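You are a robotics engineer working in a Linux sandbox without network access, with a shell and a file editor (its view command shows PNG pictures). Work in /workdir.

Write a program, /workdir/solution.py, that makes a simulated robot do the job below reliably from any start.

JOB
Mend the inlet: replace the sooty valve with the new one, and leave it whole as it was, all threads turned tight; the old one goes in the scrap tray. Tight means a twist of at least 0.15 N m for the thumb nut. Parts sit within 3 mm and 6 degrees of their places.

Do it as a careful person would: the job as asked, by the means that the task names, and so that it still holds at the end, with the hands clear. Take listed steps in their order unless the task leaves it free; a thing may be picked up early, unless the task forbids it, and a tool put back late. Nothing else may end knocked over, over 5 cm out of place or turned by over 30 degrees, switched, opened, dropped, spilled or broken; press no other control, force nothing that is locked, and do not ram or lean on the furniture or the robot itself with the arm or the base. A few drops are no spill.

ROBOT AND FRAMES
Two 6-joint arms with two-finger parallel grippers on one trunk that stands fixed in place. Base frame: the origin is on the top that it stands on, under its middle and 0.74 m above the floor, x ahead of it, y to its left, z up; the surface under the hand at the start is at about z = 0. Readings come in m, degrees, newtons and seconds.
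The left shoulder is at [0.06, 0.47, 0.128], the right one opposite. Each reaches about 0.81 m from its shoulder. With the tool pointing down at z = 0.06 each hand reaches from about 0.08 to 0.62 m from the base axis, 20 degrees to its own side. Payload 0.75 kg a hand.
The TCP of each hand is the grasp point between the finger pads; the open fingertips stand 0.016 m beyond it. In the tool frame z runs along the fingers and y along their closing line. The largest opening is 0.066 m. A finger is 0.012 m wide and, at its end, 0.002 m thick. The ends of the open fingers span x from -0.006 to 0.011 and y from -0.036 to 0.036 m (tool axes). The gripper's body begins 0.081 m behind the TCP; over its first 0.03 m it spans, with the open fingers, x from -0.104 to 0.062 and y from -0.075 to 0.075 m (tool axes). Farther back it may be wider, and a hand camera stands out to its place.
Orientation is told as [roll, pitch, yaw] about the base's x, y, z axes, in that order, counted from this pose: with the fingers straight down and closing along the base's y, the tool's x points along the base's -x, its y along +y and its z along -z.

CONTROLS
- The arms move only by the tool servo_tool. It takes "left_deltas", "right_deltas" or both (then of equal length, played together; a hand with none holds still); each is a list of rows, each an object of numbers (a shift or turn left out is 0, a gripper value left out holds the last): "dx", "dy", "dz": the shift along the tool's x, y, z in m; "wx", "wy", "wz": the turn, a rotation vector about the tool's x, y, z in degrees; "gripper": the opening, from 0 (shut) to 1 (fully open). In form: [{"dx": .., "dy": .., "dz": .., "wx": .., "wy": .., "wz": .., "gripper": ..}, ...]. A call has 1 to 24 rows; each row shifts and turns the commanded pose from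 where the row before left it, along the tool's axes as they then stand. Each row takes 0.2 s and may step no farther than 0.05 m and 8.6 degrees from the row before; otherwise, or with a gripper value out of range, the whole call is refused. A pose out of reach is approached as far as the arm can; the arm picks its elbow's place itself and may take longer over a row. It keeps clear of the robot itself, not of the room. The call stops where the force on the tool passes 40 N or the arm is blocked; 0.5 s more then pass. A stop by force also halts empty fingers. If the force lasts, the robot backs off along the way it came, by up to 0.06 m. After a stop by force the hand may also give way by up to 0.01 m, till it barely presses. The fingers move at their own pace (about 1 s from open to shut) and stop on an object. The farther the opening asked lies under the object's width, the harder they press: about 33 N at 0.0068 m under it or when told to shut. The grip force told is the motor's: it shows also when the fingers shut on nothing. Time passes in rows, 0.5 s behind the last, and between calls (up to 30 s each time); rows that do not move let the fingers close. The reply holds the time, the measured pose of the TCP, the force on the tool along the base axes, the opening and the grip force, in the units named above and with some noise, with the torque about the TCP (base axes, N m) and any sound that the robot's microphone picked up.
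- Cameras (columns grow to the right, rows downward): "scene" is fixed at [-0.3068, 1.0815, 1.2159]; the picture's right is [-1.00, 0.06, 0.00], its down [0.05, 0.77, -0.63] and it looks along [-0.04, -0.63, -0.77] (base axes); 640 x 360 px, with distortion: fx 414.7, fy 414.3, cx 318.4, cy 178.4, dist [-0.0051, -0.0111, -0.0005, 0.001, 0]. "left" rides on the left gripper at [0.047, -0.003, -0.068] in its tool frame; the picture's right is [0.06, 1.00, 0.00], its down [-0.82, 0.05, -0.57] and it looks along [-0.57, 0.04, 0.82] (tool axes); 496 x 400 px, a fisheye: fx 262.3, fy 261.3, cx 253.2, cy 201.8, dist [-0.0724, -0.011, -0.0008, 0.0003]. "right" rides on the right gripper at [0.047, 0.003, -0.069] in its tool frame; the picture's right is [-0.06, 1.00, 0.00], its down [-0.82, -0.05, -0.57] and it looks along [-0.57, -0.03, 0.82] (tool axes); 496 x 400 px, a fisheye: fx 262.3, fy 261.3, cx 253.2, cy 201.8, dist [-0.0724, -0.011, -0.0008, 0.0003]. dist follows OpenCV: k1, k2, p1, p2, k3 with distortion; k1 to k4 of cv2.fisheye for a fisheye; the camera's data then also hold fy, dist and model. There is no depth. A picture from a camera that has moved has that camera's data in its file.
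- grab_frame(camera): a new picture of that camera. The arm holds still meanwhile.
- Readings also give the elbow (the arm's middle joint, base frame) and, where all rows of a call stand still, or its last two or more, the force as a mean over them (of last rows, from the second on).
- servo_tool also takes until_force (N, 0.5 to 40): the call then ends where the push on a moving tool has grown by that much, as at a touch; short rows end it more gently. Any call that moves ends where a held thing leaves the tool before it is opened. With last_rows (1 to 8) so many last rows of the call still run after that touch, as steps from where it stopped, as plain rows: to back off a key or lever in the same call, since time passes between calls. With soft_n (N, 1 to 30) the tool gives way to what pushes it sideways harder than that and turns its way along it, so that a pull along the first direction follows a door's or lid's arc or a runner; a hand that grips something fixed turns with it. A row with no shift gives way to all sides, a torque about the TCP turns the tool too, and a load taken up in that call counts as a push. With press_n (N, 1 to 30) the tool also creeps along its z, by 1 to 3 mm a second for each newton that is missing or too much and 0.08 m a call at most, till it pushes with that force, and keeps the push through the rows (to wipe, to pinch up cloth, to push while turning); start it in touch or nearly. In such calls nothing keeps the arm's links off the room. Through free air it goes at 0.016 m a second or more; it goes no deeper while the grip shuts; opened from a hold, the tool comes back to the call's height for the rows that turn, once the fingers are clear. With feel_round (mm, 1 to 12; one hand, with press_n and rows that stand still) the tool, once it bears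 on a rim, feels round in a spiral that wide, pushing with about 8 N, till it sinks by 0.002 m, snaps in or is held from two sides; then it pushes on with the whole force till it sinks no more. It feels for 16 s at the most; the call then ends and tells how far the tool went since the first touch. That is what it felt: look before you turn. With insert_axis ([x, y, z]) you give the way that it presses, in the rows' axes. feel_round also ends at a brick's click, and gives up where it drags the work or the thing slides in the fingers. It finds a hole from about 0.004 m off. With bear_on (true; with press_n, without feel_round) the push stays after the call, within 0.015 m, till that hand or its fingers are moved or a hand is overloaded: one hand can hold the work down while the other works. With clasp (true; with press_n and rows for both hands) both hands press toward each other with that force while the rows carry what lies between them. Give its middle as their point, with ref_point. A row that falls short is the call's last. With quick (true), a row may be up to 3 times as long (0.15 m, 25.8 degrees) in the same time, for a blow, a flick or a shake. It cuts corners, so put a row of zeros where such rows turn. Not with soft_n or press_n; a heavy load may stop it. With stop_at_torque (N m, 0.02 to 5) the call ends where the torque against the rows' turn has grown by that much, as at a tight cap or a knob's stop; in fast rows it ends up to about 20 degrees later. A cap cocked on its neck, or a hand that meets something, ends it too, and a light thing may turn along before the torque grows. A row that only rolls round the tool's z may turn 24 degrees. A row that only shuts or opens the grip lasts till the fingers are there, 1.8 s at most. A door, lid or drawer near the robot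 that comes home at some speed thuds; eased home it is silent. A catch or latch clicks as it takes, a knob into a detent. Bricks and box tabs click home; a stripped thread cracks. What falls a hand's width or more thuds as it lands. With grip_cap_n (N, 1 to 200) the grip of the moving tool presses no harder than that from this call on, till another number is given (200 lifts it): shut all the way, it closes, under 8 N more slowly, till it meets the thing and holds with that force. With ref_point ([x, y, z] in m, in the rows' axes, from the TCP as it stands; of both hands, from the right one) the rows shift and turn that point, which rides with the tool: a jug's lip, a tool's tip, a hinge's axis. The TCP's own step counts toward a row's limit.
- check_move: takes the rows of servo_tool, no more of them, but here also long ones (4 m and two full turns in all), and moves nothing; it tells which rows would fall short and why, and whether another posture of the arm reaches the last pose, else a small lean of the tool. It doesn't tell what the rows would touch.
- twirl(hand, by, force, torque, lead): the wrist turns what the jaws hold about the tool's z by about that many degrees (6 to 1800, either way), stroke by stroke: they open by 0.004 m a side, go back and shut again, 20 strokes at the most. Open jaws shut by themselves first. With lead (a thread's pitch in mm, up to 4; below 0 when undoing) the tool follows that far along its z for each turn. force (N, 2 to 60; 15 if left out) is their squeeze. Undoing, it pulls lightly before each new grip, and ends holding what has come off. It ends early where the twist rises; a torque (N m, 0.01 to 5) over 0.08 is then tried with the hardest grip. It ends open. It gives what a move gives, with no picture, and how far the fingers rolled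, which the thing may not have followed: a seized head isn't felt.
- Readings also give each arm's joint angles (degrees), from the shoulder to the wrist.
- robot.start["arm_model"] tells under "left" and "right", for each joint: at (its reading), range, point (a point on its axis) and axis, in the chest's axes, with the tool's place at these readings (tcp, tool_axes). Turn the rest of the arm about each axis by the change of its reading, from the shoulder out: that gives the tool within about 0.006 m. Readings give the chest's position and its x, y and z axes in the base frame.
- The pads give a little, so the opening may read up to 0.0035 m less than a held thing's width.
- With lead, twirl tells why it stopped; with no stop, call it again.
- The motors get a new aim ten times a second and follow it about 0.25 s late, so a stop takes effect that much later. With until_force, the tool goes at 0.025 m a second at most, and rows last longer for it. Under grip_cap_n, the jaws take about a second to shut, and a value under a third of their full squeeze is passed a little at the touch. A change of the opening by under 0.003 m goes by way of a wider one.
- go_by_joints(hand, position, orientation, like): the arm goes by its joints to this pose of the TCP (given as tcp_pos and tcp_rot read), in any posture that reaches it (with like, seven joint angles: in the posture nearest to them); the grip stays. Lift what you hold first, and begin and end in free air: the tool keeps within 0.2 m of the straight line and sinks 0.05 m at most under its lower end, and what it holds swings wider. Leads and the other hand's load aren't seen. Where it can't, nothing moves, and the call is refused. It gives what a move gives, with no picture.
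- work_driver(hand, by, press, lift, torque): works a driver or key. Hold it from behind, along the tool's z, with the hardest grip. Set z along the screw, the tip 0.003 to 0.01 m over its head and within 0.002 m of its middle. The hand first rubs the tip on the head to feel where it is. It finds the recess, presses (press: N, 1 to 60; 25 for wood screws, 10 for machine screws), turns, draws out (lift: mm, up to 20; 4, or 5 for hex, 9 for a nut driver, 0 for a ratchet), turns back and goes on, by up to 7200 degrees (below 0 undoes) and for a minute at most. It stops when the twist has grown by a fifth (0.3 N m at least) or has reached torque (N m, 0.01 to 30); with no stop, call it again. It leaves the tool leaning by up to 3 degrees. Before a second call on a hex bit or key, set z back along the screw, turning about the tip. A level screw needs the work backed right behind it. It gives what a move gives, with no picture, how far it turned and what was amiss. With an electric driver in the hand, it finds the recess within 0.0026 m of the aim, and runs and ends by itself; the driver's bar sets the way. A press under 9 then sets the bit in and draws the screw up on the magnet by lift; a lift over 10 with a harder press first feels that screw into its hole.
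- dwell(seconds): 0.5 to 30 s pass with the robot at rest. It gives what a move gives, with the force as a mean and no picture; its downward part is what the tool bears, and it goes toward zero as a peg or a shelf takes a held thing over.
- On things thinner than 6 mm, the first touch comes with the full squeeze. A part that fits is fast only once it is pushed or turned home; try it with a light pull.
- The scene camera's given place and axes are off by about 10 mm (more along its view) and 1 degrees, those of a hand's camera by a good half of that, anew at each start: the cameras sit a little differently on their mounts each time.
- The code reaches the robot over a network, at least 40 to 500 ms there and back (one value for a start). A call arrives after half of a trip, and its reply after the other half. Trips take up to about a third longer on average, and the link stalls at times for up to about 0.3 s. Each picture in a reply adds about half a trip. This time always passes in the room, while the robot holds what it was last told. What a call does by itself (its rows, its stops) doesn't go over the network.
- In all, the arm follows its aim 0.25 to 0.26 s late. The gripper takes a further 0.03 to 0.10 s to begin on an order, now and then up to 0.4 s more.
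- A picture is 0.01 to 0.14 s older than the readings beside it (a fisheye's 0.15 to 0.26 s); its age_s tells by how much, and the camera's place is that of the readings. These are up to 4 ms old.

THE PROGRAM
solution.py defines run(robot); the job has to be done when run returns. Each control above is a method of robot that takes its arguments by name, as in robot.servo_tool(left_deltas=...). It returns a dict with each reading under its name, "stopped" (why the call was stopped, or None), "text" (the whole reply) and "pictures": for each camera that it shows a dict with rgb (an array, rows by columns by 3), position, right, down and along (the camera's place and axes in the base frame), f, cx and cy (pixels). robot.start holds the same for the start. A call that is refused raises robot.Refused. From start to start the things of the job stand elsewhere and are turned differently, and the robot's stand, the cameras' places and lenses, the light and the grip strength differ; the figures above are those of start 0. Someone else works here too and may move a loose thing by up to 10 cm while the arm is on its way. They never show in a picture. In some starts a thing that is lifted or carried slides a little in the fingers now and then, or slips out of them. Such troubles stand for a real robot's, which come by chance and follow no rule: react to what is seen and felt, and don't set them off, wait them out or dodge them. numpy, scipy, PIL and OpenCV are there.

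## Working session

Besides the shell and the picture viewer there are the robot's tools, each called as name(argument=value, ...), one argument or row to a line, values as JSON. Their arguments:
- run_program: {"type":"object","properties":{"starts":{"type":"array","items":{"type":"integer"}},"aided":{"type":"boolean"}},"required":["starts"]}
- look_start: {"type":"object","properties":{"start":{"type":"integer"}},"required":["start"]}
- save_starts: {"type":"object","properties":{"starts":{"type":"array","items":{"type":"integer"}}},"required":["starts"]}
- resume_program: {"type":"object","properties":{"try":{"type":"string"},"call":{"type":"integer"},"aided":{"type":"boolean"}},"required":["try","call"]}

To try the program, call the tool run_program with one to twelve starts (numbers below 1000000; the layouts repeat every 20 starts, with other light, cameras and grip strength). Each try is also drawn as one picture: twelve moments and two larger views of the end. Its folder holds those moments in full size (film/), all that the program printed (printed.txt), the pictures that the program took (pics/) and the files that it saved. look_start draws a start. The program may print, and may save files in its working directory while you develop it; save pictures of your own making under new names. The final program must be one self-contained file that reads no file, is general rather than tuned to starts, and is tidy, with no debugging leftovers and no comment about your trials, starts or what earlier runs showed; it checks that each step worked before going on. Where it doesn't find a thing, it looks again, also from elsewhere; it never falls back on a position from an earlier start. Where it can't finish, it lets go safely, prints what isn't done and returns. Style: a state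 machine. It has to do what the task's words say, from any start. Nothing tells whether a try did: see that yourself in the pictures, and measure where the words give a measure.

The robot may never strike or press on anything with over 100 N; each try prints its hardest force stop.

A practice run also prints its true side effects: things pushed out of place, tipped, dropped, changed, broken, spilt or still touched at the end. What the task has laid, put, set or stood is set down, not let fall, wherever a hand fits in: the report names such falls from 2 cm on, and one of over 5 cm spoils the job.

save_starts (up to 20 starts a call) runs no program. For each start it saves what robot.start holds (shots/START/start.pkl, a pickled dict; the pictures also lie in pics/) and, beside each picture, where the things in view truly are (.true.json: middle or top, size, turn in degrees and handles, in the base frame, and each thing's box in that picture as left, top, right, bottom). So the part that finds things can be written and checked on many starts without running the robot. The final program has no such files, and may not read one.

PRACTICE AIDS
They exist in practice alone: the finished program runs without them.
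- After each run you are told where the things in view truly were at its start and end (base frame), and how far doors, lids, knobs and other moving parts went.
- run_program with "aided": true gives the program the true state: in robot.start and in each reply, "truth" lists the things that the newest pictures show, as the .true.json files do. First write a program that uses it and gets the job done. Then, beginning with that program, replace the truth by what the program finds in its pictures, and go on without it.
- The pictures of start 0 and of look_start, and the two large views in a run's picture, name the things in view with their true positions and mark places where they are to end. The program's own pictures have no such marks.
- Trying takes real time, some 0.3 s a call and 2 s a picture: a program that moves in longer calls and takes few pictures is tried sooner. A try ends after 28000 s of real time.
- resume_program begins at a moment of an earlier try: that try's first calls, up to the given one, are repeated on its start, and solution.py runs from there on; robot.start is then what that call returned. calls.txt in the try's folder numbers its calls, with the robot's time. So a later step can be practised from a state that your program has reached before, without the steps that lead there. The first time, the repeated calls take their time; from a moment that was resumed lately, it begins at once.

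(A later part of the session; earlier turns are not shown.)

```bash
cd /workdir; cat src/40_vision.py src/45_search.py
```

```text
# ------------------------------------------------------------------ pictures

def shows(colour, rgb, slack=0.0):
    """Where the white-balanced pixels have the named colour; slack from 0 to 1 admits paler ones."""
    total = rgb.sum(-1)
    r, g, b = np.moveaxis(rgb, -1, 0) / (total + 15)
    if colour == "blue":
        return (b - r > 0.09 - 0.04 * slack) & (b - g > 0.035 - 0.02 * slack)
    if colour == "wood":
        return (r - b > 0.07) & (r - b < 0.24) & (r - g < 0.11) & (total > 90)
    if colour == "red":
        return r - g > 0.19 - 0.05 * slack
    if colour == "yellow":
        return (r - b > 0.24 - 0.04 * slack) & (r - g < 0.16) & (g - b > 0.165 - 0.03 * slack)
    if colour == "brass":
        return (r - b > 0.185 - 0.035 * slack) & (r - g < 0.18) & (g - b > 0.11 - 0.03 * slack)
    if colour == "petal":
        return (abs(r - g - 0.02) < 0.02) & (g - b > 0.075)
    if colour == "grey":
        return (abs(r - b + 0.01) < 0.05 + 0.015 * slack) & (g - r < 0.028 + 0.008 * slack) & (total > 115 - 25 * slack)
    if colour == "soot":
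        return (abs(r - b - 0.02) < 0.045 + 0.025 * slack) & (g - r < 0.012 + 0.012 * slack) & (total < 330 + 40 * slack)
    return (total < 190 + 40 * slack) & (abs(r - b - 0.02) < 0.08) & (g - r < 0.03 + 0.01 * slack)


# For each colour that is sought, the colours of the things that may be taken for it.
ALIKE = {"brass": ("brass", "yellow", "wood"), "red": (), "yellow": (),
         "grey": (None, "soot"), "soot": (None, "grey", "dark")}


class View:
    """One picture with its lens."""

    def __init__(self, picture, gains=1.0):
        self.rgb = (picture["rgb"] * gains).astype(np.float32)
        self.smooth = cv2.GaussianBlur(self.rgb, (0, 0), 0.8)
        self.focus = np.array([picture["f"], picture["fy"]])
        self.centre = np.array([picture["cx"], picture["cy"]])
        self.dist, self.fisheye = np.asarray(picture["dist"]), picture["model"] == "fisheye"
        axes = np.array([picture["right"], picture["down"], picture["along"]]).T
        self.given = pose(Rotation.from_matrix(axes).as_matrix(), picture["position"])

    def pixels(self, points):
        """Where points, given in the camera's frame, appear."""
        r = np.hypot(points[..., 0], points[..., 1]) + 1e-12
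        t = np.minimum(np.arctan2(r, points[..., 2]), 1.5 if self.fisheye else 1.0)
        if self.fisheye:
            bent = t * np.polyval(np.r_[self.dist[::-1], 1], t * t)
        else:
            bent = np.tan(t) * np.polyval([self.dist[1], self.dist[0], 1], np.tan(t) ** 2)
        return points[..., :2] * (bent / r)[..., None] * self.focus + self.centre

    def rays(self, pixels):
        """The directions, in the camera's frame, in which pixels look."""
        t = np.linspace(0, 1.2 if self.fisheye else 0.95, 300)
        radii = (self.pixels(np.c_[np.sin(t), 0 * t, np.cos(t)])[:, 0] - self.centre[0]) / self.focus[0]
        flat = (np.asarray(pixels) - self.centre) / self.focus
        t = np.interp(np.linalg.norm(flat, axis=-1, keepdims=True), radii, t)
        return np.concatenate([unit(flat) * np.sin(t), np.cos(t)], -1)

    def covers(self, pixels, border=4):
        rows, columns = self.rgb.shape[:2]
        inside = (pixels > border).all(-1) & (pixels < (columns - 1 - border, rows - 1 - border)).all(-1)
        return inside & (np.linalg.norm(pixels - self.centre, axis=-1) < 246 - border) if self.fisheye else inside

    def grid(self, step=1):
        rows, columns = self.rgb.shape[:2]
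        return np.stack(np.meshgrid(np.arange(0, columns, step), np.arange(0, rows, step)), -1) + (step - 1) / 2

    def colours(self, pixels):
        pixels = np.asarray(pixels, np.float32)
        return cv2.remap(self.rgb, pixels[..., 0], pixels[..., 1], cv2.INTER_LINEAR)

    def find_edges(self, T, points, tangents, out, inside, outside, reach):
        """Seeks each point of a line across it; gives the points found, their pixels and the normals there."""
        seen = apply(T, points)
        start = self.pixels(seen)
        along = unit(self.pixels(seen + 1e-4 * tangents @ T[:3, :3].T) - start)
        across = np.c_[along[:, 1], -along[:, 0]]
        across *= np.sign(((self.pixels(seen + 1e-4 * out @ T[:3, :3].T) - start) * across).sum(1))[:, None]
        half, side = int(2 * reach), 6
        steps = np.arange(-half - side, half + side + 1) / 2
        line = start[:, None] + steps[None, :, None] * across[:, None]
        profile = sum(self.colours(line + k * along[:, None]) for k in (-1, 0, 1)) / 3
        i = np.arange(side, len(steps) - side)
        within, beyond = profile[:, i - side], profile[:, i + side]
        change = (profile[:, i + 1] + profile[:, i + 2] - profile[:, i - 1] - profile[:, i - 2]) / 2
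        own, other = (within, beyond) if inside else (beyond, within)
        colour = inside or outside
        shade = (change * unit(own)).sum(-1)
        strength = np.sqrt(np.maximum((change ** 2).sum(-1) - 0.9 * shade ** 2 * (colour not in ("dark", "soot")), 0))
        fits = shows(colour, own, 1)
        if inside and outside:
            fits &= shows(outside, other, 1)
        elif colour == "dark":
            fits &= (shade > 0) & (other.sum(-1) > 1.25 * own.sum(-1))
        elif colour == "soot":
            fits &= ~shows(colour, other) | (other.sum(-1) > 1.25 * own.sum(-1))
        elif inside == "brass":
            fits = fits & ~shows(colour, other) | shows(colour, own, 2) & ~shows(colour, other, 3.5)
        elif inside:
            fits &= shows("wood", other) if colour == "blue" else ~shows(colour, other)
        else:
            fits &= ~shows(colour, other) | (other.sum(-1) < 0.6 * own.sum(-1))
        fits[:, 1:-1] &= (strength[:, 1:-1] >= strength[:, :-2]) & (strength[:, 1:-1] >= strength[:, 2:])
        fits[:, [0, -1]] = False
        score = np.where(fits & (strength > 4), strength * np.exp(-0.5 * (steps[i] / reach) ** 2), 0)
        found = np.flatnonzero(score.max(1) > 0)
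        best = score[found].argmax(1)
        before, peak, after = (strength[found, best + k] for k in (-1, 0, 1))
        offset = steps[i][best] + 0.25 * (before - after) / np.minimum(before - 2 * peak + after, -1e-6)
        return points[found], start[found] + offset[:, None] * across[found], across[found]


class Fit:
    """The pose T of a model in a camera's frame, fitted to the edges in a picture.

    lines(eye) gives the model's visible lines. prior and covariance tell where the model is expected.
    info and pull are the picture's own evidence, as normal equations about T.
    """

    def __init__(self, view, lines, prior, covariance, reach, start=None):
        self.T = prior if start is None else start
        stiffness = np.linalg.inv(covariance)
        reaches = [reach * 0.6 ** k for k in range(8) if reach * 0.6 ** k > 3.5] + [3.5, 2.5]
        for reach in reaches:
            self.match(view, lines(inverse(self.T)[:3, 3]), reach)
            for _ in range(3):
                self.weigh(view, max(0.7, reach / 2.5 - 0.3))
                self.T = self.T @ nudge(np.linalg.solve(
                    self.info + stiffness, self.pull - stiffness @ six(inverse(prior) @ self.T)))
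        self.weigh(view, 0.7)
        self.good = int((abs(self.misses) < 1.0).sum())
        self.share = self.good / max(self.sought, 1)
        away = six(inverse(prior) @ self.T)
        self.surprise = away @ stiffness @ away
        self.score = (1 / (1 + (self.misses / 0.7) ** 2)).sum() - self.surprise / 2

    def match(self, view, lines, reach):
        found = [(np.zeros((0, 3)), np.zeros((0, 2)), np.zeros((0, 2)))]
        self.sought = 0
        for points, tangents, out, inside, outside in lines:
            keep = view.covers(view.pixels(apply(self.T, points)))
            self.sought += keep.sum()
            if keep.any():
                found.append(view.find_edges(self.T, points[keep], tangents[keep], out[keep], inside, outside, reach))
        self.points, self.targets, self.normals = (np.vstack(x) for x in zip(*found))

    def weigh(self, view, scale):
        seen = apply(self.T, self.points)
        pixels = view.pixels(seen)
        slope = np.stack([((view.pixels(seen + 1e-5 * axis) - pixels) * self.normals).sum(1) / 1e-5
                          for axis in self.T[:3, :3].T], 1)
        rows = np.c_[slope, np.cross(self.points, slope)]
        self.misses = ((self.targets - pixels) * self.normals).sum(1)
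        weights = 1 / (scale * (1 + (self.misses / scale) ** 2)) ** 2
        self.info = rows.T @ (weights[:, None] * rows)
        self.pull = rows.T @ (weights * self.misses)

    def evidence(self, about, floor):
        """Information and pull about another pose, blunted by the covariance floor."""
        blunt = np.linalg.inv(np.eye(6) + self.info @ floor)
        info = blunt @ self.info
        return info, info @ six(inverse(about) @ self.T) + blunt @ self.pull


def visible(things, blockers=(), step=0.02):
    """A function that gives the lines of things (shape, pose) that the others and the blockers leave in sight."""
    def lines(eye):
        for k, (shape, T) in enumerate(things):
            for points, tangents, out, inside, outside in shape.edges(apply(inverse(T), eye), step):
                points, seen = apply(T, points), np.ones(len(points), bool)
                for other, place in [*things[:k], *things[k + 1:], *blockers]:
                    back = inverse(place)
                    seen &= ~other.hides(apply(back, eye), apply(back, points), 0.001)
                yield points[seen], tangents[seen] @ T[:3, :3].T, out[seen] @ T[:3, :3].T, inside, outside
    return lines


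def finger_lines(width):
    lines = []
    for T, (a, b, out, n) in itertools.product(finger_poses(width), FINGER_LINES):
        side = T[:3, :3] @ np.subtract(b, a)
        lines.append((apply(T, np.linspace(a, b, n + 2)[1:-1]), np.tile(unit(side), (n, 1)),
                      np.tile(T[:3, :3] @ out, (n, 1)), "dark", None))
    return lambda eye: lines


def find_plate(view, camera, xs, ys, yaws):
    """The pose on the table at which a picture best shows a blue plate on wood, and how well."""
    cell, pad = 0.004, 0.1
    x, y = np.arange(xs[0] - pad, xs[1] + pad, cell), np.arange(ys[0] - pad, ys[1] + pad, cell)
    grid = np.stack(np.meshgrid(x, y, [PLATE_TOP], indexing="ij"), -1)[:, :, 0]
    pixels = view.pixels(apply(inverse(camera), grid))
    rgb, seen = view.colours(pixels), view.covers(pixels)
    blue, wood = ((shows(c, rgb) & seen).astype(np.float32) for c in ("blue", "wood"))
    span = np.arange(-pad, pad + cell / 2, cell)
    best = (0.0, None)
    for yaw in yaws:
        local = abs(np.stack(np.meshgrid(span, span, indexing="ij"), -1) @ turn(Z, yaw)[:2, :2])
        plate = (local < PLATE).all(-1).astype(np.float32)
        rim = (local < (0.08, 0.088)).all(-1).astype(np.float32) - plate
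        plate, rim = plate / plate.sum(), rim / rim.sum()
        score = np.minimum(cv2.filter2D(blue, -1, plate - rim), 0.6) + 0.5 * cv2.filter2D(wood, -1, rim - plate)
        score *= (cv2.filter2D(blue, -1, plate) > 0.1) & (cv2.filter2D(wood, -1, rim) > 0.2)
        i, j = np.unravel_index(score.argmax(), score.shape)
        if score[i, j] - 0.001 * abs(yaw) > best[0]:
            best = (score[i, j] - 0.001 * abs(yaw), shift(x[i], y[j], 0) @ turn(Z, yaw))
    return best


def blobs(view, colour, seen):
    """Filled outlines of the patches of a colour, the largest first; glare may break up the yellow of the tray."""
    mask = (shows(colour, view.smooth) & seen).astype(np.uint8)
    mask = cv2.morphologyEx(cv2.morphologyEx(mask, cv2.MORPH_CLOSE, np.ones((3, 3))), cv2.MORPH_OPEN, np.ones((3, 3)))
    outlines = sorted(cv2.findContours(mask, cv2.RETR_EXTERNAL, cv2.CHAIN_APPROX_SIMPLE)[0], key=cv2.contourArea)
    outlines = [cv2.convexHull(c) if colour == "yellow" else c for c in outlines[:-9:-1] if cv2.contourArea(c) > 60]
    return [cv2.drawContours(np.zeros_like(mask), [c], 0, 1, -1) & seen for c in outlines]


def silhouette(view, lumps, T):
    """The pixels that lumps at the pose T in the camera's frame cover."""
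    mask = np.zeros(view.rgb.shape[:2], np.uint8)
    for lump in lumps:
        points = apply(T, lump.corners)
        if points[:, 2].min() > 0.005:
            cv2.fillConvexPoly(mask, cv2.convexHull(np.round(view.pixels(points) * 8).astype(np.int32)), 1, shift=3)
    return mask


def petals(view, T):
    """How much of the cage of a valve, at the pose T in the camera's frame, shows the new valve's petals."""
    flange, cage = (silhouette(view, [lump], T) > 0 for lump in NEW_VALVE.lumps)
    in_sight = cage & ~flange if inverse(T)[2, 3] > 0 else cage
    return shows("petal", view.smooth[in_sight]).sum() / max(cage.sum(), 1)


def centroid(mask):
    m = cv2.moments(mask, True)
    return np.array([m["m10"], m["m01"]]) / max(m["m00"], 1)


def likeliest(view, part, poses, n):
    """Those n poses, given in the camera's frame, in which a part would best cover the pixels of its colour."""
    votes = np.where(shows(part.colour, view.rgb, 0.5), 1, -1).astype(np.float32)
    scores = np.array([cv2.sumElems(votes * silhouette(view, part.coloured, T))[0] for T in poses])
    return [poses[k] for k in np.argsort(-scores)[:n] if scores[k] > 200]


def guesses(view, camera, part, blob, seen, ground):
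    """Poses of a part at rest on ground(point), with how well each would explain a blob, the best first."""
    def beneath(pixel, z):
        ray = camera[:3, :3] @ view.rays(pixel)
        return camera[:3, 3] + ray * (z - camera[2, 3]) / min(ray[2], -0.05)

    lumps, back, middle = part.coloured, inverse(camera), centroid(blob)
    height = ground(beneath(middle, STUD_TOP))
    height = height if height > PORT_TOP else ground(beneath(middle, 0.03))
    spot, found = beneath(middle, height + 0.018), []
    for R, yaw in itertools.product(part.lying, range(0, 360, 15)):
        if yaw * len(part.twins) >= 360 and abs(R[2, 2]) > 0.999:
            continue
        T = part.resting(turn(Z, yaw) @ R, spot, height)
        z = apply(T, lumps[0].middle)[2]
        mask = silhouette(view, lumps, back @ T) & seen
        if 0.3 < mask.sum() / blob.sum() < 3:
            T = shift(beneath(middle, z) - beneath(centroid(mask), z)) @ T
            mask = silhouette(view, lumps, back @ T)
            if (mask & seen).sum() > 0.4 * mask.sum():
                found.append(((mask & blob).sum() / (mask & seen | blob).sum(), T))
    return sorted(found, key=lambda guess: -guess[0])
```

```bash
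cd /workdir; cat src/50_arm.py
```

```text
# ------------------------------------------------------------------ the arms

UPPER_ARM, FOREARM, HAND_LENGTH, ELBOW_SET = 0.30594, 0.3, 0.2, np.radians(11.31)
JOINT_LOW, JOINT_HIGH = np.radians([[-170, -100, 24, -170, 8, -170], [170, 67, 170, 170, 123, 170]])
FRICTION_BAND = np.radians([0.12, 0.62, 0.25, 0.15, 0.2, 0.15])
FULL_OPENING = 0.066


def about(axis, a):
    c, s = np.cos(a), np.sin(a)
    return np.array([[c, -s, 0], [s, c, 0], [0, 0, 1]] if axis is Z else [[c, 0, s], [0, 1, 0], [-s, 0, c]])


class Linkage:
    """Waist, shoulder, elbow and a three-axis wrist, in the base frame."""

    def __init__(self, shoulder):
        self.shoulder = shoulder

    def elbow(self, q):
        return self.shoulder + UPPER_ARM * about(Z, q[0]) @ about(Y, q[1] + ELBOW_SET)[:, 2]

    def off_mast(self, q):
        """How far the upper arm and the forearm keep from the mast's axis."""
        outward, reach = about(Z, q[0])[:2, 0], UPPER_ARM * np.sin(q[1] + ELBOW_SET) + FOREARM * np.sin(q[1] + q[2])
        return np.linalg.norm(self.shoulder[:2] + min(max(0, -self.shoulder[:2] @ outward), reach) * outward)

    def links(self, q):
        """The tool's pose, the elbow, the wrist and the joints' axes."""
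        waist = about(Z, q[0])
        forearm = waist @ about(Y, q[1] + q[2])
        rolled = forearm @ about(Z, q[3])
        R = rolled @ about(Y, q[4]) @ about(Z, q[5])
        elbow = self.elbow(q)
        wrist = elbow + FOREARM * forearm[:, 2]
        axes = np.array([Z, waist[:, 1], waist[:, 1], forearm[:, 2], rolled[:, 1], R[:, 2]])
        return pose(R, wrist + HAND_LENGTH * R[:, 2]), elbow, wrist, axes

    def tool(self, q):
        return self.links(q)[0]

    def weights(self, q):
        """Roughly the moments of the arm's weight at its joints, in N m."""
        T, elbow, wrist, axes = self.links(q)
        places, loads = np.array([elbow, wrist, apply(T, -0.11 * Z)]), np.array([9.0, 6.0, 8.0])
        pivots = [self.shoulder, self.shoulder, elbow, wrist, wrist, wrist]
        borne = loads * (np.arange(3) >= np.array([0, 0, 1, 2, 2, 2])[:, None])
        return (axes * np.cross(borne @ places - borne.sum(1)[:, None] * pivots, -Z)).sum(1)

    def joints(self, T):
        """The joint angles for a tool pose; out of reach, the arm points at it."""
        x, y, z = T[:3, 3] - HAND_LENGTH * T[:3, 2] - self.shoulder
        span = x * x + y * y + z * z
        bend = np.arccos(np.clip((span - UPPER_ARM ** 2 - FOREARM ** 2) / (2 * UPPER_ARM * FOREARM), -1, 1))
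        upper = np.arctan2(np.hypot(x, y), z) - np.arctan2(FOREARM * np.sin(bend), UPPER_ARM + FOREARM * np.cos(bend))
        M = (about(Z, np.arctan2(y, x)) @ about(Y, upper + bend)).T @ T[:3, :3]
        return np.array([np.arctan2(y, x), upper - ELBOW_SET, bend + ELBOW_SET, np.arctan2(M[1, 2], M[0, 2]),
                         np.arccos(np.clip(M[2, 2], -1, 1)), np.arctan2(M[2, 1], -M[2, 0])])


class Belief:
    """A Kalman filter over all that the pictures tell of the arms and the housing."""

    def __init__(self):
        self.x, self.cov = np.zeros(0), np.zeros((0, 0))

    def add(self, deviations):
        """New states, which start at zero; gives their slice."""
        self.x, self.cov = np.r_[self.x, np.zeros(len(deviations))], block_diag(self.cov, np.diag(deviations) ** 2)
        return slice(len(self.x) - len(deviations), len(self.x))

    def loosen(self, states, deviations):
        self.cov[states, states] += np.diag(deviations) ** 2

    def slope(self, function):
        back = inverse(function(self.x))
        return np.array([six(back @ function(self.x + 1e-5 * e)) for e in np.eye(len(self.x))]).T / 1e-5

    def doubt(self, function):
        """The covariance of the pose that function(state) predicts."""
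        H = self.slope(function)
        return H @ self.cov @ H.T

    def learn(self, function, fit, floor):
        """Takes in a fit of the pose that function(state) predicts."""
        before = self.x
        for _ in range(3):
            H = self.slope(function)
            info, pull = fit.evidence(function(self.x), floor)
            cov = np.linalg.solve(np.eye(len(H.T)) + self.cov @ H.T @ info @ H, self.cov)
            self.x = before + cov @ H.T @ (pull + info @ H @ (self.x - before))
        self.cov = (cov + cov.T) / 2


class Housing:
    """The housing stands loose on the board, so that it may slide and turn."""

    def __init__(self, belief):
        self.belief, self.slide = belief, belief.add(np.zeros(3))

    def at(self, x):
        return nudge(np.insert(x[self.slide], 2, np.zeros(3)))

    @property
    def pose(self):
        return self.at(self.belief.x)

    def unsettle(self, metres):
        self.belief.loosen(self.slide, [metres, metres, 9 * metres])


class Calibration:
    """Where hand and camera truly are on the bench for given joint readings.

    Its states: the bench's pose, the joints' offsets, their give under the arm's weight, the camera's seat.
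    """

    def __init__(self, belief, linkage, side):
        self.belief, self.linkage, self.bench = belief, linkage, np.eye(4)
        axes = np.array([[0.0595 * side, 0.998, 0], [-0.817, 0.049 * side, -0.5745], [-0.5742, 0.034 * side, 0.818]])
        self.mount = pose(Rotation.from_matrix(axes.T).as_matrix(), (0.047, -0.003 * side, -0.069))
        self.stand = belief.add(np.r_[0.02, 0.02, 0.003, np.radians([0.2, 0.2, 4])])
        self.offsets = belief.add(np.radians([0.7, 0.7, 0.7, 1, 1, 1]))
        self.give = belief.add(np.radians([0, 0.15, 0.3, 1.5, 1.5, 0]))
        self.askew = belief.add(np.r_[0.003, 0.003, 0.006, np.radians([0.4, 0.4, 0.4])])

    def bent(self, q, x):
        return x[self.offsets] + x[self.give] * self.linkage.weights(q)

    def base(self, x):
        """The robot's base frame on the bench."""
        return inverse(self.bench @ nudge(x[self.stand]))

    def tool(self, q, x):
        return self.base(x) @ self.linkage.tool(q + self.bent(q, x))

    def seat(self, x):
        """The camera's pose in the tool frame."""
        return self.mount @ nudge(x[self.askew])

    def camera(self, q, x):
        return self.tool(q, x) @ self.seat(x)

    def joints(self, T, x):
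        """The readings at which the tool truly has the pose T."""
        q = true = self.linkage.joints(inverse(self.base(x)) @ T)
        for _ in range(2):
            q = true - self.bent(q, x)
        return q

    def loosen(self, travel):
        """What the model leaves out grows with the way that the joints have gone."""
        self.belief.loosen(self.offsets, np.sqrt(np.minimum(abs(travel), 1.0)) * np.radians(0.3))


class Arm:
    """One arm, moved to true poses on the bench.

    Friction holds each joint within a band round its aim, so the aim leads the joint by half that band.
    """

    def __init__(self, robot, name, belief):
        self.robot, self.name, self.side, self.belief = robot, name, 1 if name == "left" else -1, belief
        self.linkage = Linkage(np.add(robot.start["arm_model"][name]["point"][1], robot.start["chest position"]))
        self.calibration = Calibration(belief, self.linkage, self.side)
        self.gains, self.load = 1.0, None
        self.q = self.readings(robot.start)
        self.hear(robot.start)
        self.aim = self.q.copy()

    def readings(self, reply):
        R = Rotation.from_euler("xyz", reply[self.name + "_tcp_rot"], degrees=True).as_matrix() @ DOWN
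        return self.linkage.joints(pose(R, reply[self.name + "_tcp_pos"]))

    def hear(self, reply):
        before, self.q = self.q, self.readings(reply)
        self.calibration.loosen(self.q - before)
        self.width, self.squeeze = reply[self.name + "_grip_width"], reply[self.name + "_grasp_force"]
        self.stopped, self.twist = reply["stopped"], reply[self.name + "_moment"][2]
        return reply

    @property
    def pose(self):
        return self.tool(self.q)

    @property
    def camera(self):
        return self.calibration.camera(self.q, self.belief.x)

    @property
    def base(self):
        return self.calibration.base(self.belief.x)

    def tool(self, q):
        return self.calibration.tool(q, self.belief.x)

    def joints(self, T):
        return self.calibration.joints(T, self.belief.x)

    def rough_joints(self, T):
        """The same for planning, without the arm's give."""
        return self.linkage.joints(inverse(self.base) @ T) - self.belief.x[self.calibration.offsets]

    def allows(self, q, margin=0.0):
        """Whether a posture keeps the joints within their ranges, by a margin in degrees, and the arm off wall and mast."""
        return ((np.minimum(q - JOINT_LOW, JOINT_HIGH - q) > np.radians(margin)).all()
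                and min(apply(self.base, self.linkage.elbow(q))[1] - WALL, self.linkage.off_mast(q)) > 0.078 + 0.004 * margin)

    def servo(self, rows, **options):
        for i in range(0, len(rows), 24):
            self.hear(self.robot.servo_tool(**{self.name + "_deltas": rows[i:i + 24]}, **options))
            if self.stopped:
                self.aim = self.q
                return False
        return True

    def rows_to(self, aim):
        rows, before = [], self.linkage.tool(self.aim)
        for T in between(before, self.linkage.tool(aim), 0.048, 8.3):
            x, before = six(inverse(before) @ T), T
            rows.append(dict(zip(("dx", "dy", "dz", "wx", "wy", "wz"), np.r_[x[:3], np.degrees(x[3:])].tolist())))
        self.aim = aim
        return rows

    def follow(self, path, touching=False, opening=None):
        """Takes the joints along a path of readings; False if the arm was stopped."""
        start, at, rows, lead = self.q, self.q, [], np.zeros(6)
        for q in path:
            going = abs(q - at) > np.radians(0.04)
            lead, at = np.where(going, np.sign(q - at), lead), np.where(going, q, at)
            rows += self.rows_to(at + lead * FRICTION_BAND)
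        rows += [{}] + self.rows_to(at)
        if opening is not None:
            rows[0]["gripper"] = min(opening / FULL_OPENING, 1.0)
        if not self.servo(rows):
            return False
        if not touching:
            trust = 0.8 if abs(at - start).max() > np.radians(8) else 0.45
            self.aim = self.aim + trust * abs(lead) * (self.q - self.aim)
        return True

    def line(self, goal, step=0.02, start=None):
        """Readings along the straight way to goal, slower toward its end."""
        start = self.pose if start is None else start
        way = between(start, goal, step, 250 * step)
        way[-1:] = between(([start] + way)[-2], goal, step / 2.5, 100 * step)
        return [self.joints(T) for T in way]

    def swing(self, first, last):
        """Readings along the way that the joints go evenly, slower toward both ends."""
        n = int(max(distance(self.linkage.tool(first), self.linkage.tool(last))[0] / 0.025, np.degrees(abs(last - first).max()) / 5)) + 2
        return [first + (last - first) * (1 - np.cos(np.pi * k / n)) / 2 for k in range(1, n + 1)]

    def settle(self, goal, within=0.0008, point=np.zeros(3), tries=4):
        """Creeps up on goal until a point of the tool lies over its place."""
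        for _ in range(tries):
            miss = apply(self.pose, point) - apply(goal, point)
            if np.linalg.norm(miss * (1, 1, 0.5)) < within and distance(self.pose, goal)[1] < 0.7:
                return
            self.follow(self.line(goal, 0.01))

    def roll(self, to, step=22, **options):
        """Turns the last joint alone to an angle in degrees."""
        by = to - np.degrees(self.aim[5])
        n = int(np.ceil(abs(by) / step))
        self.aim = np.r_[self.aim[:5], np.radians(to)]
        return self.servo([{"wz": by / n} for _ in range(n)] + [{}, {}], **options)

    def grip(self, opening, force=200):
        return self.servo([{"gripper": min(opening / FULL_OPENING, 1.0)}, {}, {}], grip_cap_n=force)

    def picture(self):
        return View(self.robot.grab_frame(camera=self.name)["pictures"][self.name], self.gains)

    def balance(self, picture):
        """Sets the white balance by the black of the fingers."""
        view, back = View(picture), inverse(self.calibration.seat(self.belief.x))
        mask = sum(silhouette(view, FINGER.lumps[:1], back @ F) for F in finger_poses(self.width))
        black = view.rgb[(cv2.erode(mask, np.ones((9, 9))) > 0) & view.covers(view.grid())]
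        black = black[black.sum(1) < 1.5 * np.median(black.sum(1))].mean(0)
        self.gains = black.mean() / black

    def measure_mount(self, picture):
        """Finds the camera's seat from the fingers that it sees."""
        def fingers(x):
            return inverse(self.calibration.seat(x))

        self.balance(picture)
        prior, doubt = fingers(self.belief.x), self.belief.doubt(fingers) * 4
        fit = max((Fit(View(picture, self.gains), finger_lines(self.width), prior, doubt, 30, shift(0, 0, z) @ prior)
                   for z in (0, -0.006, 0.006, -0.012, 0.012)), key=lambda fit: fit.score)
        if fit.good >= 50:
            self.belief.learn(fingers, fit, spread(0.0002, 0.1))
            self.balance(picture)
        return fit.good >= 50
```

```bash
cd /workdir; cat src/60_bench.py
```

```text
# ------------------------------------------------------------------ seeing and moving on the bench

class Trouble(Exception):
    """A step did not work."""


def least(option):
    return option[0]


class Bench:
    """What is known of the bench and the parts, and how the arms look at it and move over it."""

    def __init__(self, robot):
        self.belief, self.chance = Belief(), np.random.default_rng(0)
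        self.housing = Housing(self.belief)
        self.arms = [Arm(robot, name, self.belief) for name in ("left", "right")]
        valve_lies = [turned(-Z, Y, roll) for roll in (0, 25, 51, 80, 110, 145, 180)] + [(0, 0.59, -0.81)]
        manifold_lies = [-Z, -X, (0.38, 0, 0.92), (0.75, 0, 0.66)] + [
            (x, side * y, z) for side in (1, -1) for x, y, z in ((-0.68, 0.73, 0), (0.12, 0.5, 0.86))]
        self.old = Part("sooty valve", SOOTY_VALVE, "soot", VALVE_GRASPS, 2, valve_lies)
        self.new = Part("new valve", NEW_VALVE, "red", VALVE_GRASPS, 2, valve_lies, flips=(X,))
        self.manifold = Part("manifold", MANIFOLD, "grey", MANIFOLD_GRASPS, 1, manifold_lies, flips=(X, Y, Z))
        self.nuts = [Part("thumb nut", NUT, "brass", NUT_GRASPS, 12, [-Z, Z, (0.98, 0, -0.2), X]) for _ in NUT_SEATS]
        self.tray = Part("scrap tray", SCRAP_TRAY, "yellow", [], 2, [-Z], spread(0.005, (0.7, 0.7, 5)))
        self.parts = [self.old, self.manifold, *self.nuts, self.tray, self.new]
        for part, seat in zip(self.parts, [VALVE_SEAT, MANIFOLD_SEAT, *NUT_SEATS]):
            part.put(self.housing, seat)
        self.tray.offset, self.new.offset = shift(-0.05, -0.175, 0), shift(-0.03, 0.17, 0)

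    def seated(self, part):
        return part.carrier is self.housing and not part.lost

    def placed(self, but=()):
        return [(part.shape, part.place) for part in self.parts if part not in but and not part.lost]

    def in_tray(self, p):
        return not self.tray.lost and bool((abs(apply(inverse(self.tray.place), p)[:2]) < TRAY).all())

    def ground(self, p):
        """The height of what a loose thing at p lies on."""
        off_housing = abs(apply(inverse(self.housing.pose), p)[:2])
        if p[2] > PORT_TOP and self.seated(self.manifold) and (off_housing < FLANGE.max(0) + 0.005).all():
            return NUT_SEATS[0][2, 3]
        if self.in_tray(p):
            return self.tray.place[2, 3] + TRAY_FLOOR
        return PLATE_TOP if (off_housing < PLATE).all() else BOARD_TOP if (abs(p[:2]) < BOARD).all() else 0.0

    # ---- seeing

    def blockers(self, arm, but):
        """What may hide something from the arm's camera."""
        other = self.arms[arm is self.arms[0]]
        return hand_shapes(arm.pose, arm.width)[1:] + hand_shapes(other.pose, other.width) + self.placed(but)

    def look(self, arm, view=None, but=None):
        """Takes a picture and corrects the belief by what it shows of the housing and the parts seated on it."""
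        view, back = view or arm.picture(), inverse(self.housing.pose)

        def housing(x):
            return inverse(arm.calibration.camera(arm.q, x)) @ self.housing.at(x)

        seated = [part for part in self.parts if self.seated(part) and part is not but]
        lines = visible([(HOUSING, np.eye(4))] + [(part.shape, part.offset) for part in seated],
                        [(shape, back @ T) for shape, T in self.blockers(arm, seated)])
        floor = around(0.1 * Z, spread(0.00025, 0.12))
        prior, doubt = housing(self.belief.x), self.belief.doubt(housing) + 9 * floor
        best = None
        for slid in (0, 0.004, 0.012):
            wider = doubt + np.diag([slid, slid, 0, 0, 0, 9 * slid]) ** 2
            metres = np.sqrt(np.diag(around(-0.1 * Z, wider))[:3].max())
            fit = Fit(view, lines, prior, wider, np.clip(800 * metres / np.linalg.norm(apply(prior, 0.12 * Z)), 6, 30))
            if not best or (fit.share > 0.55 and fit.score > best[0].score + 8):
                best = fit, slid
            if fit.sought < 60 or (fit.share > 0.55 and fit.surprise < 16):
                break
        fit, slid = best
        view.anchored = fit.good > 9 + 0.42 * fit.sought
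        if view.anchored:
            self.housing.unsettle(slid)
            self.belief.learn(housing, fit, floor)
        return view

    def find_housing(self, arm, first):
        """Finds the housing in a picture from above, wherever it stands."""
        view = arm.picture()
        if first or not self.look(arm, view).anchored:
            x, y = self.housing.pose[:2, 3]
            score, T = find_plate(view, arm.camera, (x - 0.13, x + 0.13), (y - 0.13, y + 0.13), range(-32, 33, 4))
            if score > 0.4 and first:
                arm.calibration.bench = arm.calibration.bench @ T
            elif score > 0.4:
                self.belief.x[self.housing.slide] = six(T)[[0, 1, 5]]
                self.housing.unsettle(0.005)
            if not self.look(arm, view).anchored:
                raise Trouble("the housing is not seen")

    def fit_part(self, arm, view, part, T, doubt, reach, start=np.eye(4)):
        """Fits a part, expected at T, to a picture; start is the first guess of how far it is off.

        A sound fit bears out what was expected; only a plain one is trusted without that, as all flanges look alike.
        The new valve's petals tell its two sides apart.
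        """
        others = [(shape, inverse(T @ start) @ place) for shape, place in [(HOUSING, self.housing.pose)] + self.blockers(arm, [part])]
        prior = inverse(arm.camera) @ T
        lines = visible([(part.shape, np.eye(4))], others, 0.013 if part in self.nuts else 0.02)
        fit = Fit(view, lines, prior, doubt, reach, prior @ start)
        fit.place, fit.sound = arm.camera @ fit.T, fit.good >= 20 and fit.share > 0.55
        if fit.sound and part is self.new:
            fit.sound = petals(view, fit.T @ part.flips[0]) < petals(view, fit.T) + 0.025
        on_pipe = ((abs(fit.misses) < 1) & (fit.points[:, 2] > 2 * MANIFOLD_THICK)).sum()
        fit.plain = fit.sound and fit.good >= 40 and (on_pipe >= 15 or part is not self.manifold)
        fit.merit = fit.sound * fit.score * fit.share
        return fit

    def open_table(self, arm, view, part):
        """The pixels that show the table, without the hands and whatever may be taken for the part."""
        eye, pixels = arm.camera[:3, 3], view.grid(2)
        rays = view.rays(pixels) @ arm.camera[:3, :3].T
        spots = eye + rays * (eye[2] - BOARD_TOP) / np.maximum(-rays[..., 2:], 0.01)
        free = view.covers(pixels) & (spots[..., 0] > TABLE_EDGE) & (spots[..., 0] < 0.2) & (abs(spots[..., 1]) < 0.6)
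        drab = part.colour in ("grey", "soot")
        screens = [(STAND.lumps, arm.base, 0.012 * drab), (SURROUNDINGS.lumps, np.eye(4), 0), (LEAFLET.lumps, np.eye(4), 0.016 * drab)]
        screens += [(shape.lumps, T, 0.0005) for shape, T in self.blockers(arm, [other for other in self.parts if other is not arm.load])]
        screens += [([lump for lump in shape.lumps if lump.colour in ALIKE[part.colour]], T, 0.002)
                    for shape, T in [(POSTS, np.eye(4)), (HOUSING, self.housing.pose)] + self.placed([part])]
        for lumps, T, margin in screens:
            for lump in lumps:
                free[free] = ~lump.hides(apply(inverse(T), eye), apply(inverse(T), spots[free]), margin)
        return free.repeat(2, 0).repeat(2, 1).astype(np.uint8)

    def sightings(self, arm, view, part):
        """For each patch in a picture that could be the part, the fits that would explain it."""
        seen = self.open_table(arm, view, part)
        found = [[self.fit_part(arm, view, part, T, part.doubt * 4, 10)
                  for overlap, T in guesses(view, arm.camera, part, blob, seen, self.ground)[:8] if overlap > 0.38]
                 for blob in blobs(view, part.colour, seen)]
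        found = [max(fits, key=lambda fit: (fit.merit, fit.score)) for fits in found if fits]
        return sorted(found, key=lambda fit: -fit.score * fit.share)

    def locate(self, arm, view, part, plainly=False):
        """Finds a part that lies on the bench, where it was or anywhere else in the picture.

        The view keeps, as hints, the spots where something like the part was seen.
        """
        fit = self.fit_part(arm, view, part, part.place, part.doubt, 26 if part is self.tray else 14)
        if not fit.sound or fit.share < 0.75 or part.lost:
            fits = self.sightings(arm, view, part)
            view.hints = [apply(found.place, part.skin.mean(0)) for found in fits if found.share > 0.25]
            for found in [found for found in fits if found.good >= 20][:1]:
                fits += [self.fit_part(arm, view, part, found.place @ flip, part.doubt, 6) for flip in part.flips]
            fit = max([fit] + fits, key=lambda found: found.merit * (1.3 if found is fit and not part.lost else 1))
        if fit.merit <= 0 or plainly and not fit.plain:
            return False
        self.learn_height(arm, part, fit)
        part.put(Table, part.nearest_twin(arm.camera @ fit.T, part.place))
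        return True

    def learn_height(self, arm, part, fit):
        """Corrects the belief of the hand's height by a part that rests on the ground."""
        afloat = min(p[2] - self.ground(p) for p in apply(fit.place, part.shape.corners))
        if abs(afloat) < 0.006 and part is not self.tray:
            rested, level = raised(fit.place, -afloat), adjoint(pose(fit.place[:3, :3].T))
            self.belief.learn(lambda x: inverse(arm.calibration.camera(arm.q, x)) @ rested, fit,
                              level @ spread((0.05, 0.05, 0.0008), 30) @ level.T)

    def seats(self, part):
        """The seats on the housing that are open to a part."""
        if part in self.nuts:
            taken = [nut.offset for nut in self.nuts if nut is not part and self.seated(nut)]
            return [seat for seat in NUT_SEATS if self.seated(self.manifold) and all(distance(seat, T)[0] > STUD_Y for T in taken)]
        filled = any(self.seated(valve) for valve in (self.old, self.new) if valve is not part)
        return [MANIFOLD_SEAT] * filled if part is self.manifold else [VALVE_SEAT] * (not filled and part is not self.tray)

    def find_on_housing(self, arm, view, part):
        """Finds a part on its seat, or hanging on the studs above it, or leaning on them."""
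        def starts():
            yield [raised(seat, THREAD * (part in self.nuts)) for seat in seats], part.doubt / 4
            tilts = [turn(axis, a) for axis, a in ((X, 0), (X, 14), (X, -14), (Y, 18), (Y, -18))]
            yield [raised(seat, height) @ tilt for seat in seats for height in (0, 0.008, 0.016, 0.024) for tilt in tilts], part.doubt / 4
            back = inverse(arm.camera) @ self.housing.pose
            strays = self.chance.normal(size=(2000, 6)) * (0.012, 0.008, 0.007, 0.15, 0.6, 0.25)
            poses = likeliest(view, part, [back @ moved(raised(seat, 0.016), x) for seat in seats for x in strays], 16)
            yield [inverse(back) @ T for T in poses], part.doubt * 4

        seats, fits = self.seats(part), []
        for poses, doubt in starts():
            fits += [self.fit_part(arm, view, part, self.housing.pose @ T, doubt, 10) for T in poses]
            fit = max((found for found in fits if found.plain), key=lambda found: found.score, default=None)
            if fit and fit.share >= 0.75:
                break
        if not fit:
            return False
        seat = min(seats, key=lambda seat: distance(self.housing.pose @ seat, fit.place)[0])
        away = inverse(self.housing.pose @ seat) @ fit.place
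        if np.linalg.norm(away[:2, 3]) < 0.0025 and angle(away[:3, 2], Z) < 4 and away[2, 3] < (0.009 if part in self.nuts else 0.0025):
            part.put(self.housing, self.housing.pose @ raised(seat, away[2, 3] * (part in self.nuts)))
        else:
            part.put(Table, fit.place)
        return True

    def measure_play(self, arm, part):
        """Measures where a seated flange lies within the play that the studs leave it."""
        fit = self.fit_part(arm, self.look(arm, but=part), part, part.place, spread((0.0012, 0.0012, 0.0005), (0.2, 0.2, 1)), 8)
        if fit.sound:
            part.offset = part.offset @ nudge(six(inverse(part.place) @ fit.place) * (1, 1, 0, 0, 0, 1))

    def measure_hold(self, arm, view):
        """Measures how the held part sits in the fingers, between which it may have slid or swung."""
        part = arm.load
        pinch = inverse(part.offset) @ shift(apply(part.offset, part.grasp.contact))

        def attempt(metres, degrees, start=np.eye(4), reach=12):
            doubt = adjoint(pinch) @ spread(metres, degrees) @ adjoint(pinch).T
            return self.fit_part(arm, view, part, part.place, doubt, reach, pinch @ start @ inverse(pinch))

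        best = max((attempt((0.002, 0.0006, 0.003), (1.5, 6, 1.5), reach=reach) for reach in (12, 3)), key=lambda fit: fit.score)
        if not best.sound or best.share < 0.68 or best.surprise > 12:
            slides = [(0, 0, 0.003), (0, 0, 0.01), (0, 0, -0.005), (0.007, 0, 0.003), (-0.007, 0, 0.003)]
            for swung, slide in itertools.product((0, -18, 18, -40, 40), slides):
                fit = attempt((0.005, 0.0008, 0.008), (2, 15, 2), shift(slide) @ turn(Y, swung))
                if fit.sound and fit.score > best.score + 4 * best.sound:
                    best = fit
                if best.sound and best.share > 0.8:
                    break
        if best.sound:
            part.put(arm, best.place)
        return best.sound

    # ---- moving

    def obstacles(self, arm, but=(), hands=True):
        """Shapes with the motions that take the bench's points into their frames."""
        other = self.arms[arm is self.arms[0]]
        things = [(shape, np.eye(4)) for shape in (GROUND, POSTS, SURROUNDINGS)] + [(HOUSING, self.housing.pose), (STAND, arm.base)]
        behind = min(LEAFLET.clearance(apply(part.place, part.skin), 0) for part in self.parts if not part.lost)
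        things += [(LEAFLET, shift(-1.2 * behind, 0, 0))] + self.placed([arm.load, *but]) + (hand_shapes(other.pose, other.width) if hands else [])
        return [(shape, inverse(T)) for shape, T in things]

    def room(self, obstacles, tool, opening, load=None):
        """The least distance from the obstacles that the hand, and what it holds, has at a pose."""
        points = [HAND_SKIN] + [apply(F, FINGER_SKIN) for F in finger_poses(opening)]
        points = apply(tool, np.vstack(points + ([apply(load.offset, load.skin)] if load else [])))
        return min(shape.clearance(apply(back, points), 0.02) for shape, back in obstacles)

    def reachable(self, arm, T):
        """T, drawn toward the shoulder if it is out of reach."""
        inward = unit((apply(arm.base, arm.linkage.shoulder) - T[:3, 3]) * (1, 1, 0))
        for back in np.arange(0, 0.15, 0.004):
            q = arm.joints(shift(back * inward) @ T)
            if q[2] > JOINT_LOW[2] + np.radians(3) and q[4] < JOINT_HIGH[4] - np.radians(0.5):
                return shift(back * inward) @ T
        return T

    def route(self, arm, goal, opening):
        """The readings along a clear way to goal, or None; a short and low one if there is any."""
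        obstacles, width = self.obstacles(arm), max(arm.width, opening or 0)
        ends = [(T[:2, 3], self.room(obstacles, T, width, arm.load)) for T in (arm.pose, goal)]

        def clear(q):
            T = arm.tool(q)
            need = min([0.012] + [room - 0.001 + 0.2 * np.linalg.norm(T[:2, 3] - end) for end, room in ends])
            return arm.allows(q, -2) and T[2, 2] < 0.3 and T[2, 3] < 0.4 and self.room(obstacles, T, width, arm.load) > need

        return self.hop(arm, goal, clear) or self.detour(arm, goal, clear)

    def hop(self, arm, goal, clear):
        """The shortest way that goes up, across with a bend at most, and down."""
        ends, ways, shafts = [arm.pose, goal], [], {}
        for height in [0] * int(np.linalg.norm((goal - arm.pose)[:2, 3]) < 0.08) + [0.09, 0.13, 0.17, 0.2, 0.23, 0.27]:
            a, b = (self.reachable(arm, raised(T, height - T[2, 3])) if T[2, 3] < height - 0.003 else T for T in ends)
            middle = arm.tool((arm.joints(a) + arm.joints(b)) / 2)
            bends = [[shift(*aside, 0) @ T] for T in (a, middle, b) for r in (0.05, 0.11) for aside in ring(r, n=8) if height]
            for stops in ([a, *bend, b] for bend in [[]] + bends):
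                length = np.linalg.norm(np.diff([T[:3, 3] for T in (ends[0], *stops, goal)], axis=0), axis=1).sum()
                ways.append((length + 0.2 * height + 0.08 * len(stops), height, stops))
        for _, height, stops in sorted(ways, key=least):
            if height not in shafts:
                up = arm.line(stops[0]) if stops[0] is not ends[0] else []
                down = arm.line(goal, start=stops[-1]) if stops[-1] is not goal else []
                shafts[height] = up, down, all(map(clear, up + down))
            up, down, free = shafts[height]
            if free and all(clear(arm.joints(T)) for T in stops[1:-1]):
                across = [q for a, b in zip(stops, stops[1:]) for q in arm.swing(arm.joints(a), arm.joints(b))]
                if all(map(clear, across[1::3] + across[2::3] + across[::3])):
                    return up + across + down
        return None

    def detour(self, arm, goal, clear):
        """A winding way, found by growing trees of postures from both ends till they meet."""
        ends = [arm.q, arm.joints(goal)]
        trees = [[[q]] for q in ends]
        for k in range(1500 * bool(clear(ends[1]))):
            aim = ends[k % 2] + self.chance.normal(size=6) * self.chance.uniform(0.1, 0.7)
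            for tree in trees[::(-1) ** k]:
                near = min(tree, key=lambda way: abs(way[-1] - aim).sum())
                run = arm.swing(near[-1], aim)
                free = list(itertools.takewhile(clear, run))
                aim = aim if len(free) == len(run) else ([near[-1]] + free)[len(free) * 2 // 3]
                tree.append(near + [aim])
            if trees[0][-1][-1] is trees[1][-1][-1]:
                stops, path = trees[0][-1] + trees[1][-1][::-1], []
                while len(stops) > 1:
                    far = next((i for i in range(len(stops) - 1, 1, -1) if all(map(clear, arm.swing(stops[0], stops[i])))), 1)
                    path, stops = path + arm.swing(stops[0], stops[far]), stops[far:]
                return path
        return None

    def move(self, arm, path, **options):
        if not arm.follow(path, **options):
            raise Trouble(f"the {arm.name} arm was stopped: {arm.stopped}")

    def travel(self, arm, goal, opening=None):
        path = self.route(arm, goal, opening)
        if not path:
            raise Trouble(f"the {arm.name} arm finds no clear way")
        self.move(arm, path, opening=opening)

    def home(self, arm):
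        return arm.base @ downward((0.3, 0.46 * arm.side, 0.29))

    def take_turn(self, arm):
        """Sends the other arm out of the way."""
        for other in self.arms:
            if other is not arm and distance(other.pose, self.home(other))[0] > 0.05:
                self.travel(other, self.home(other))
```

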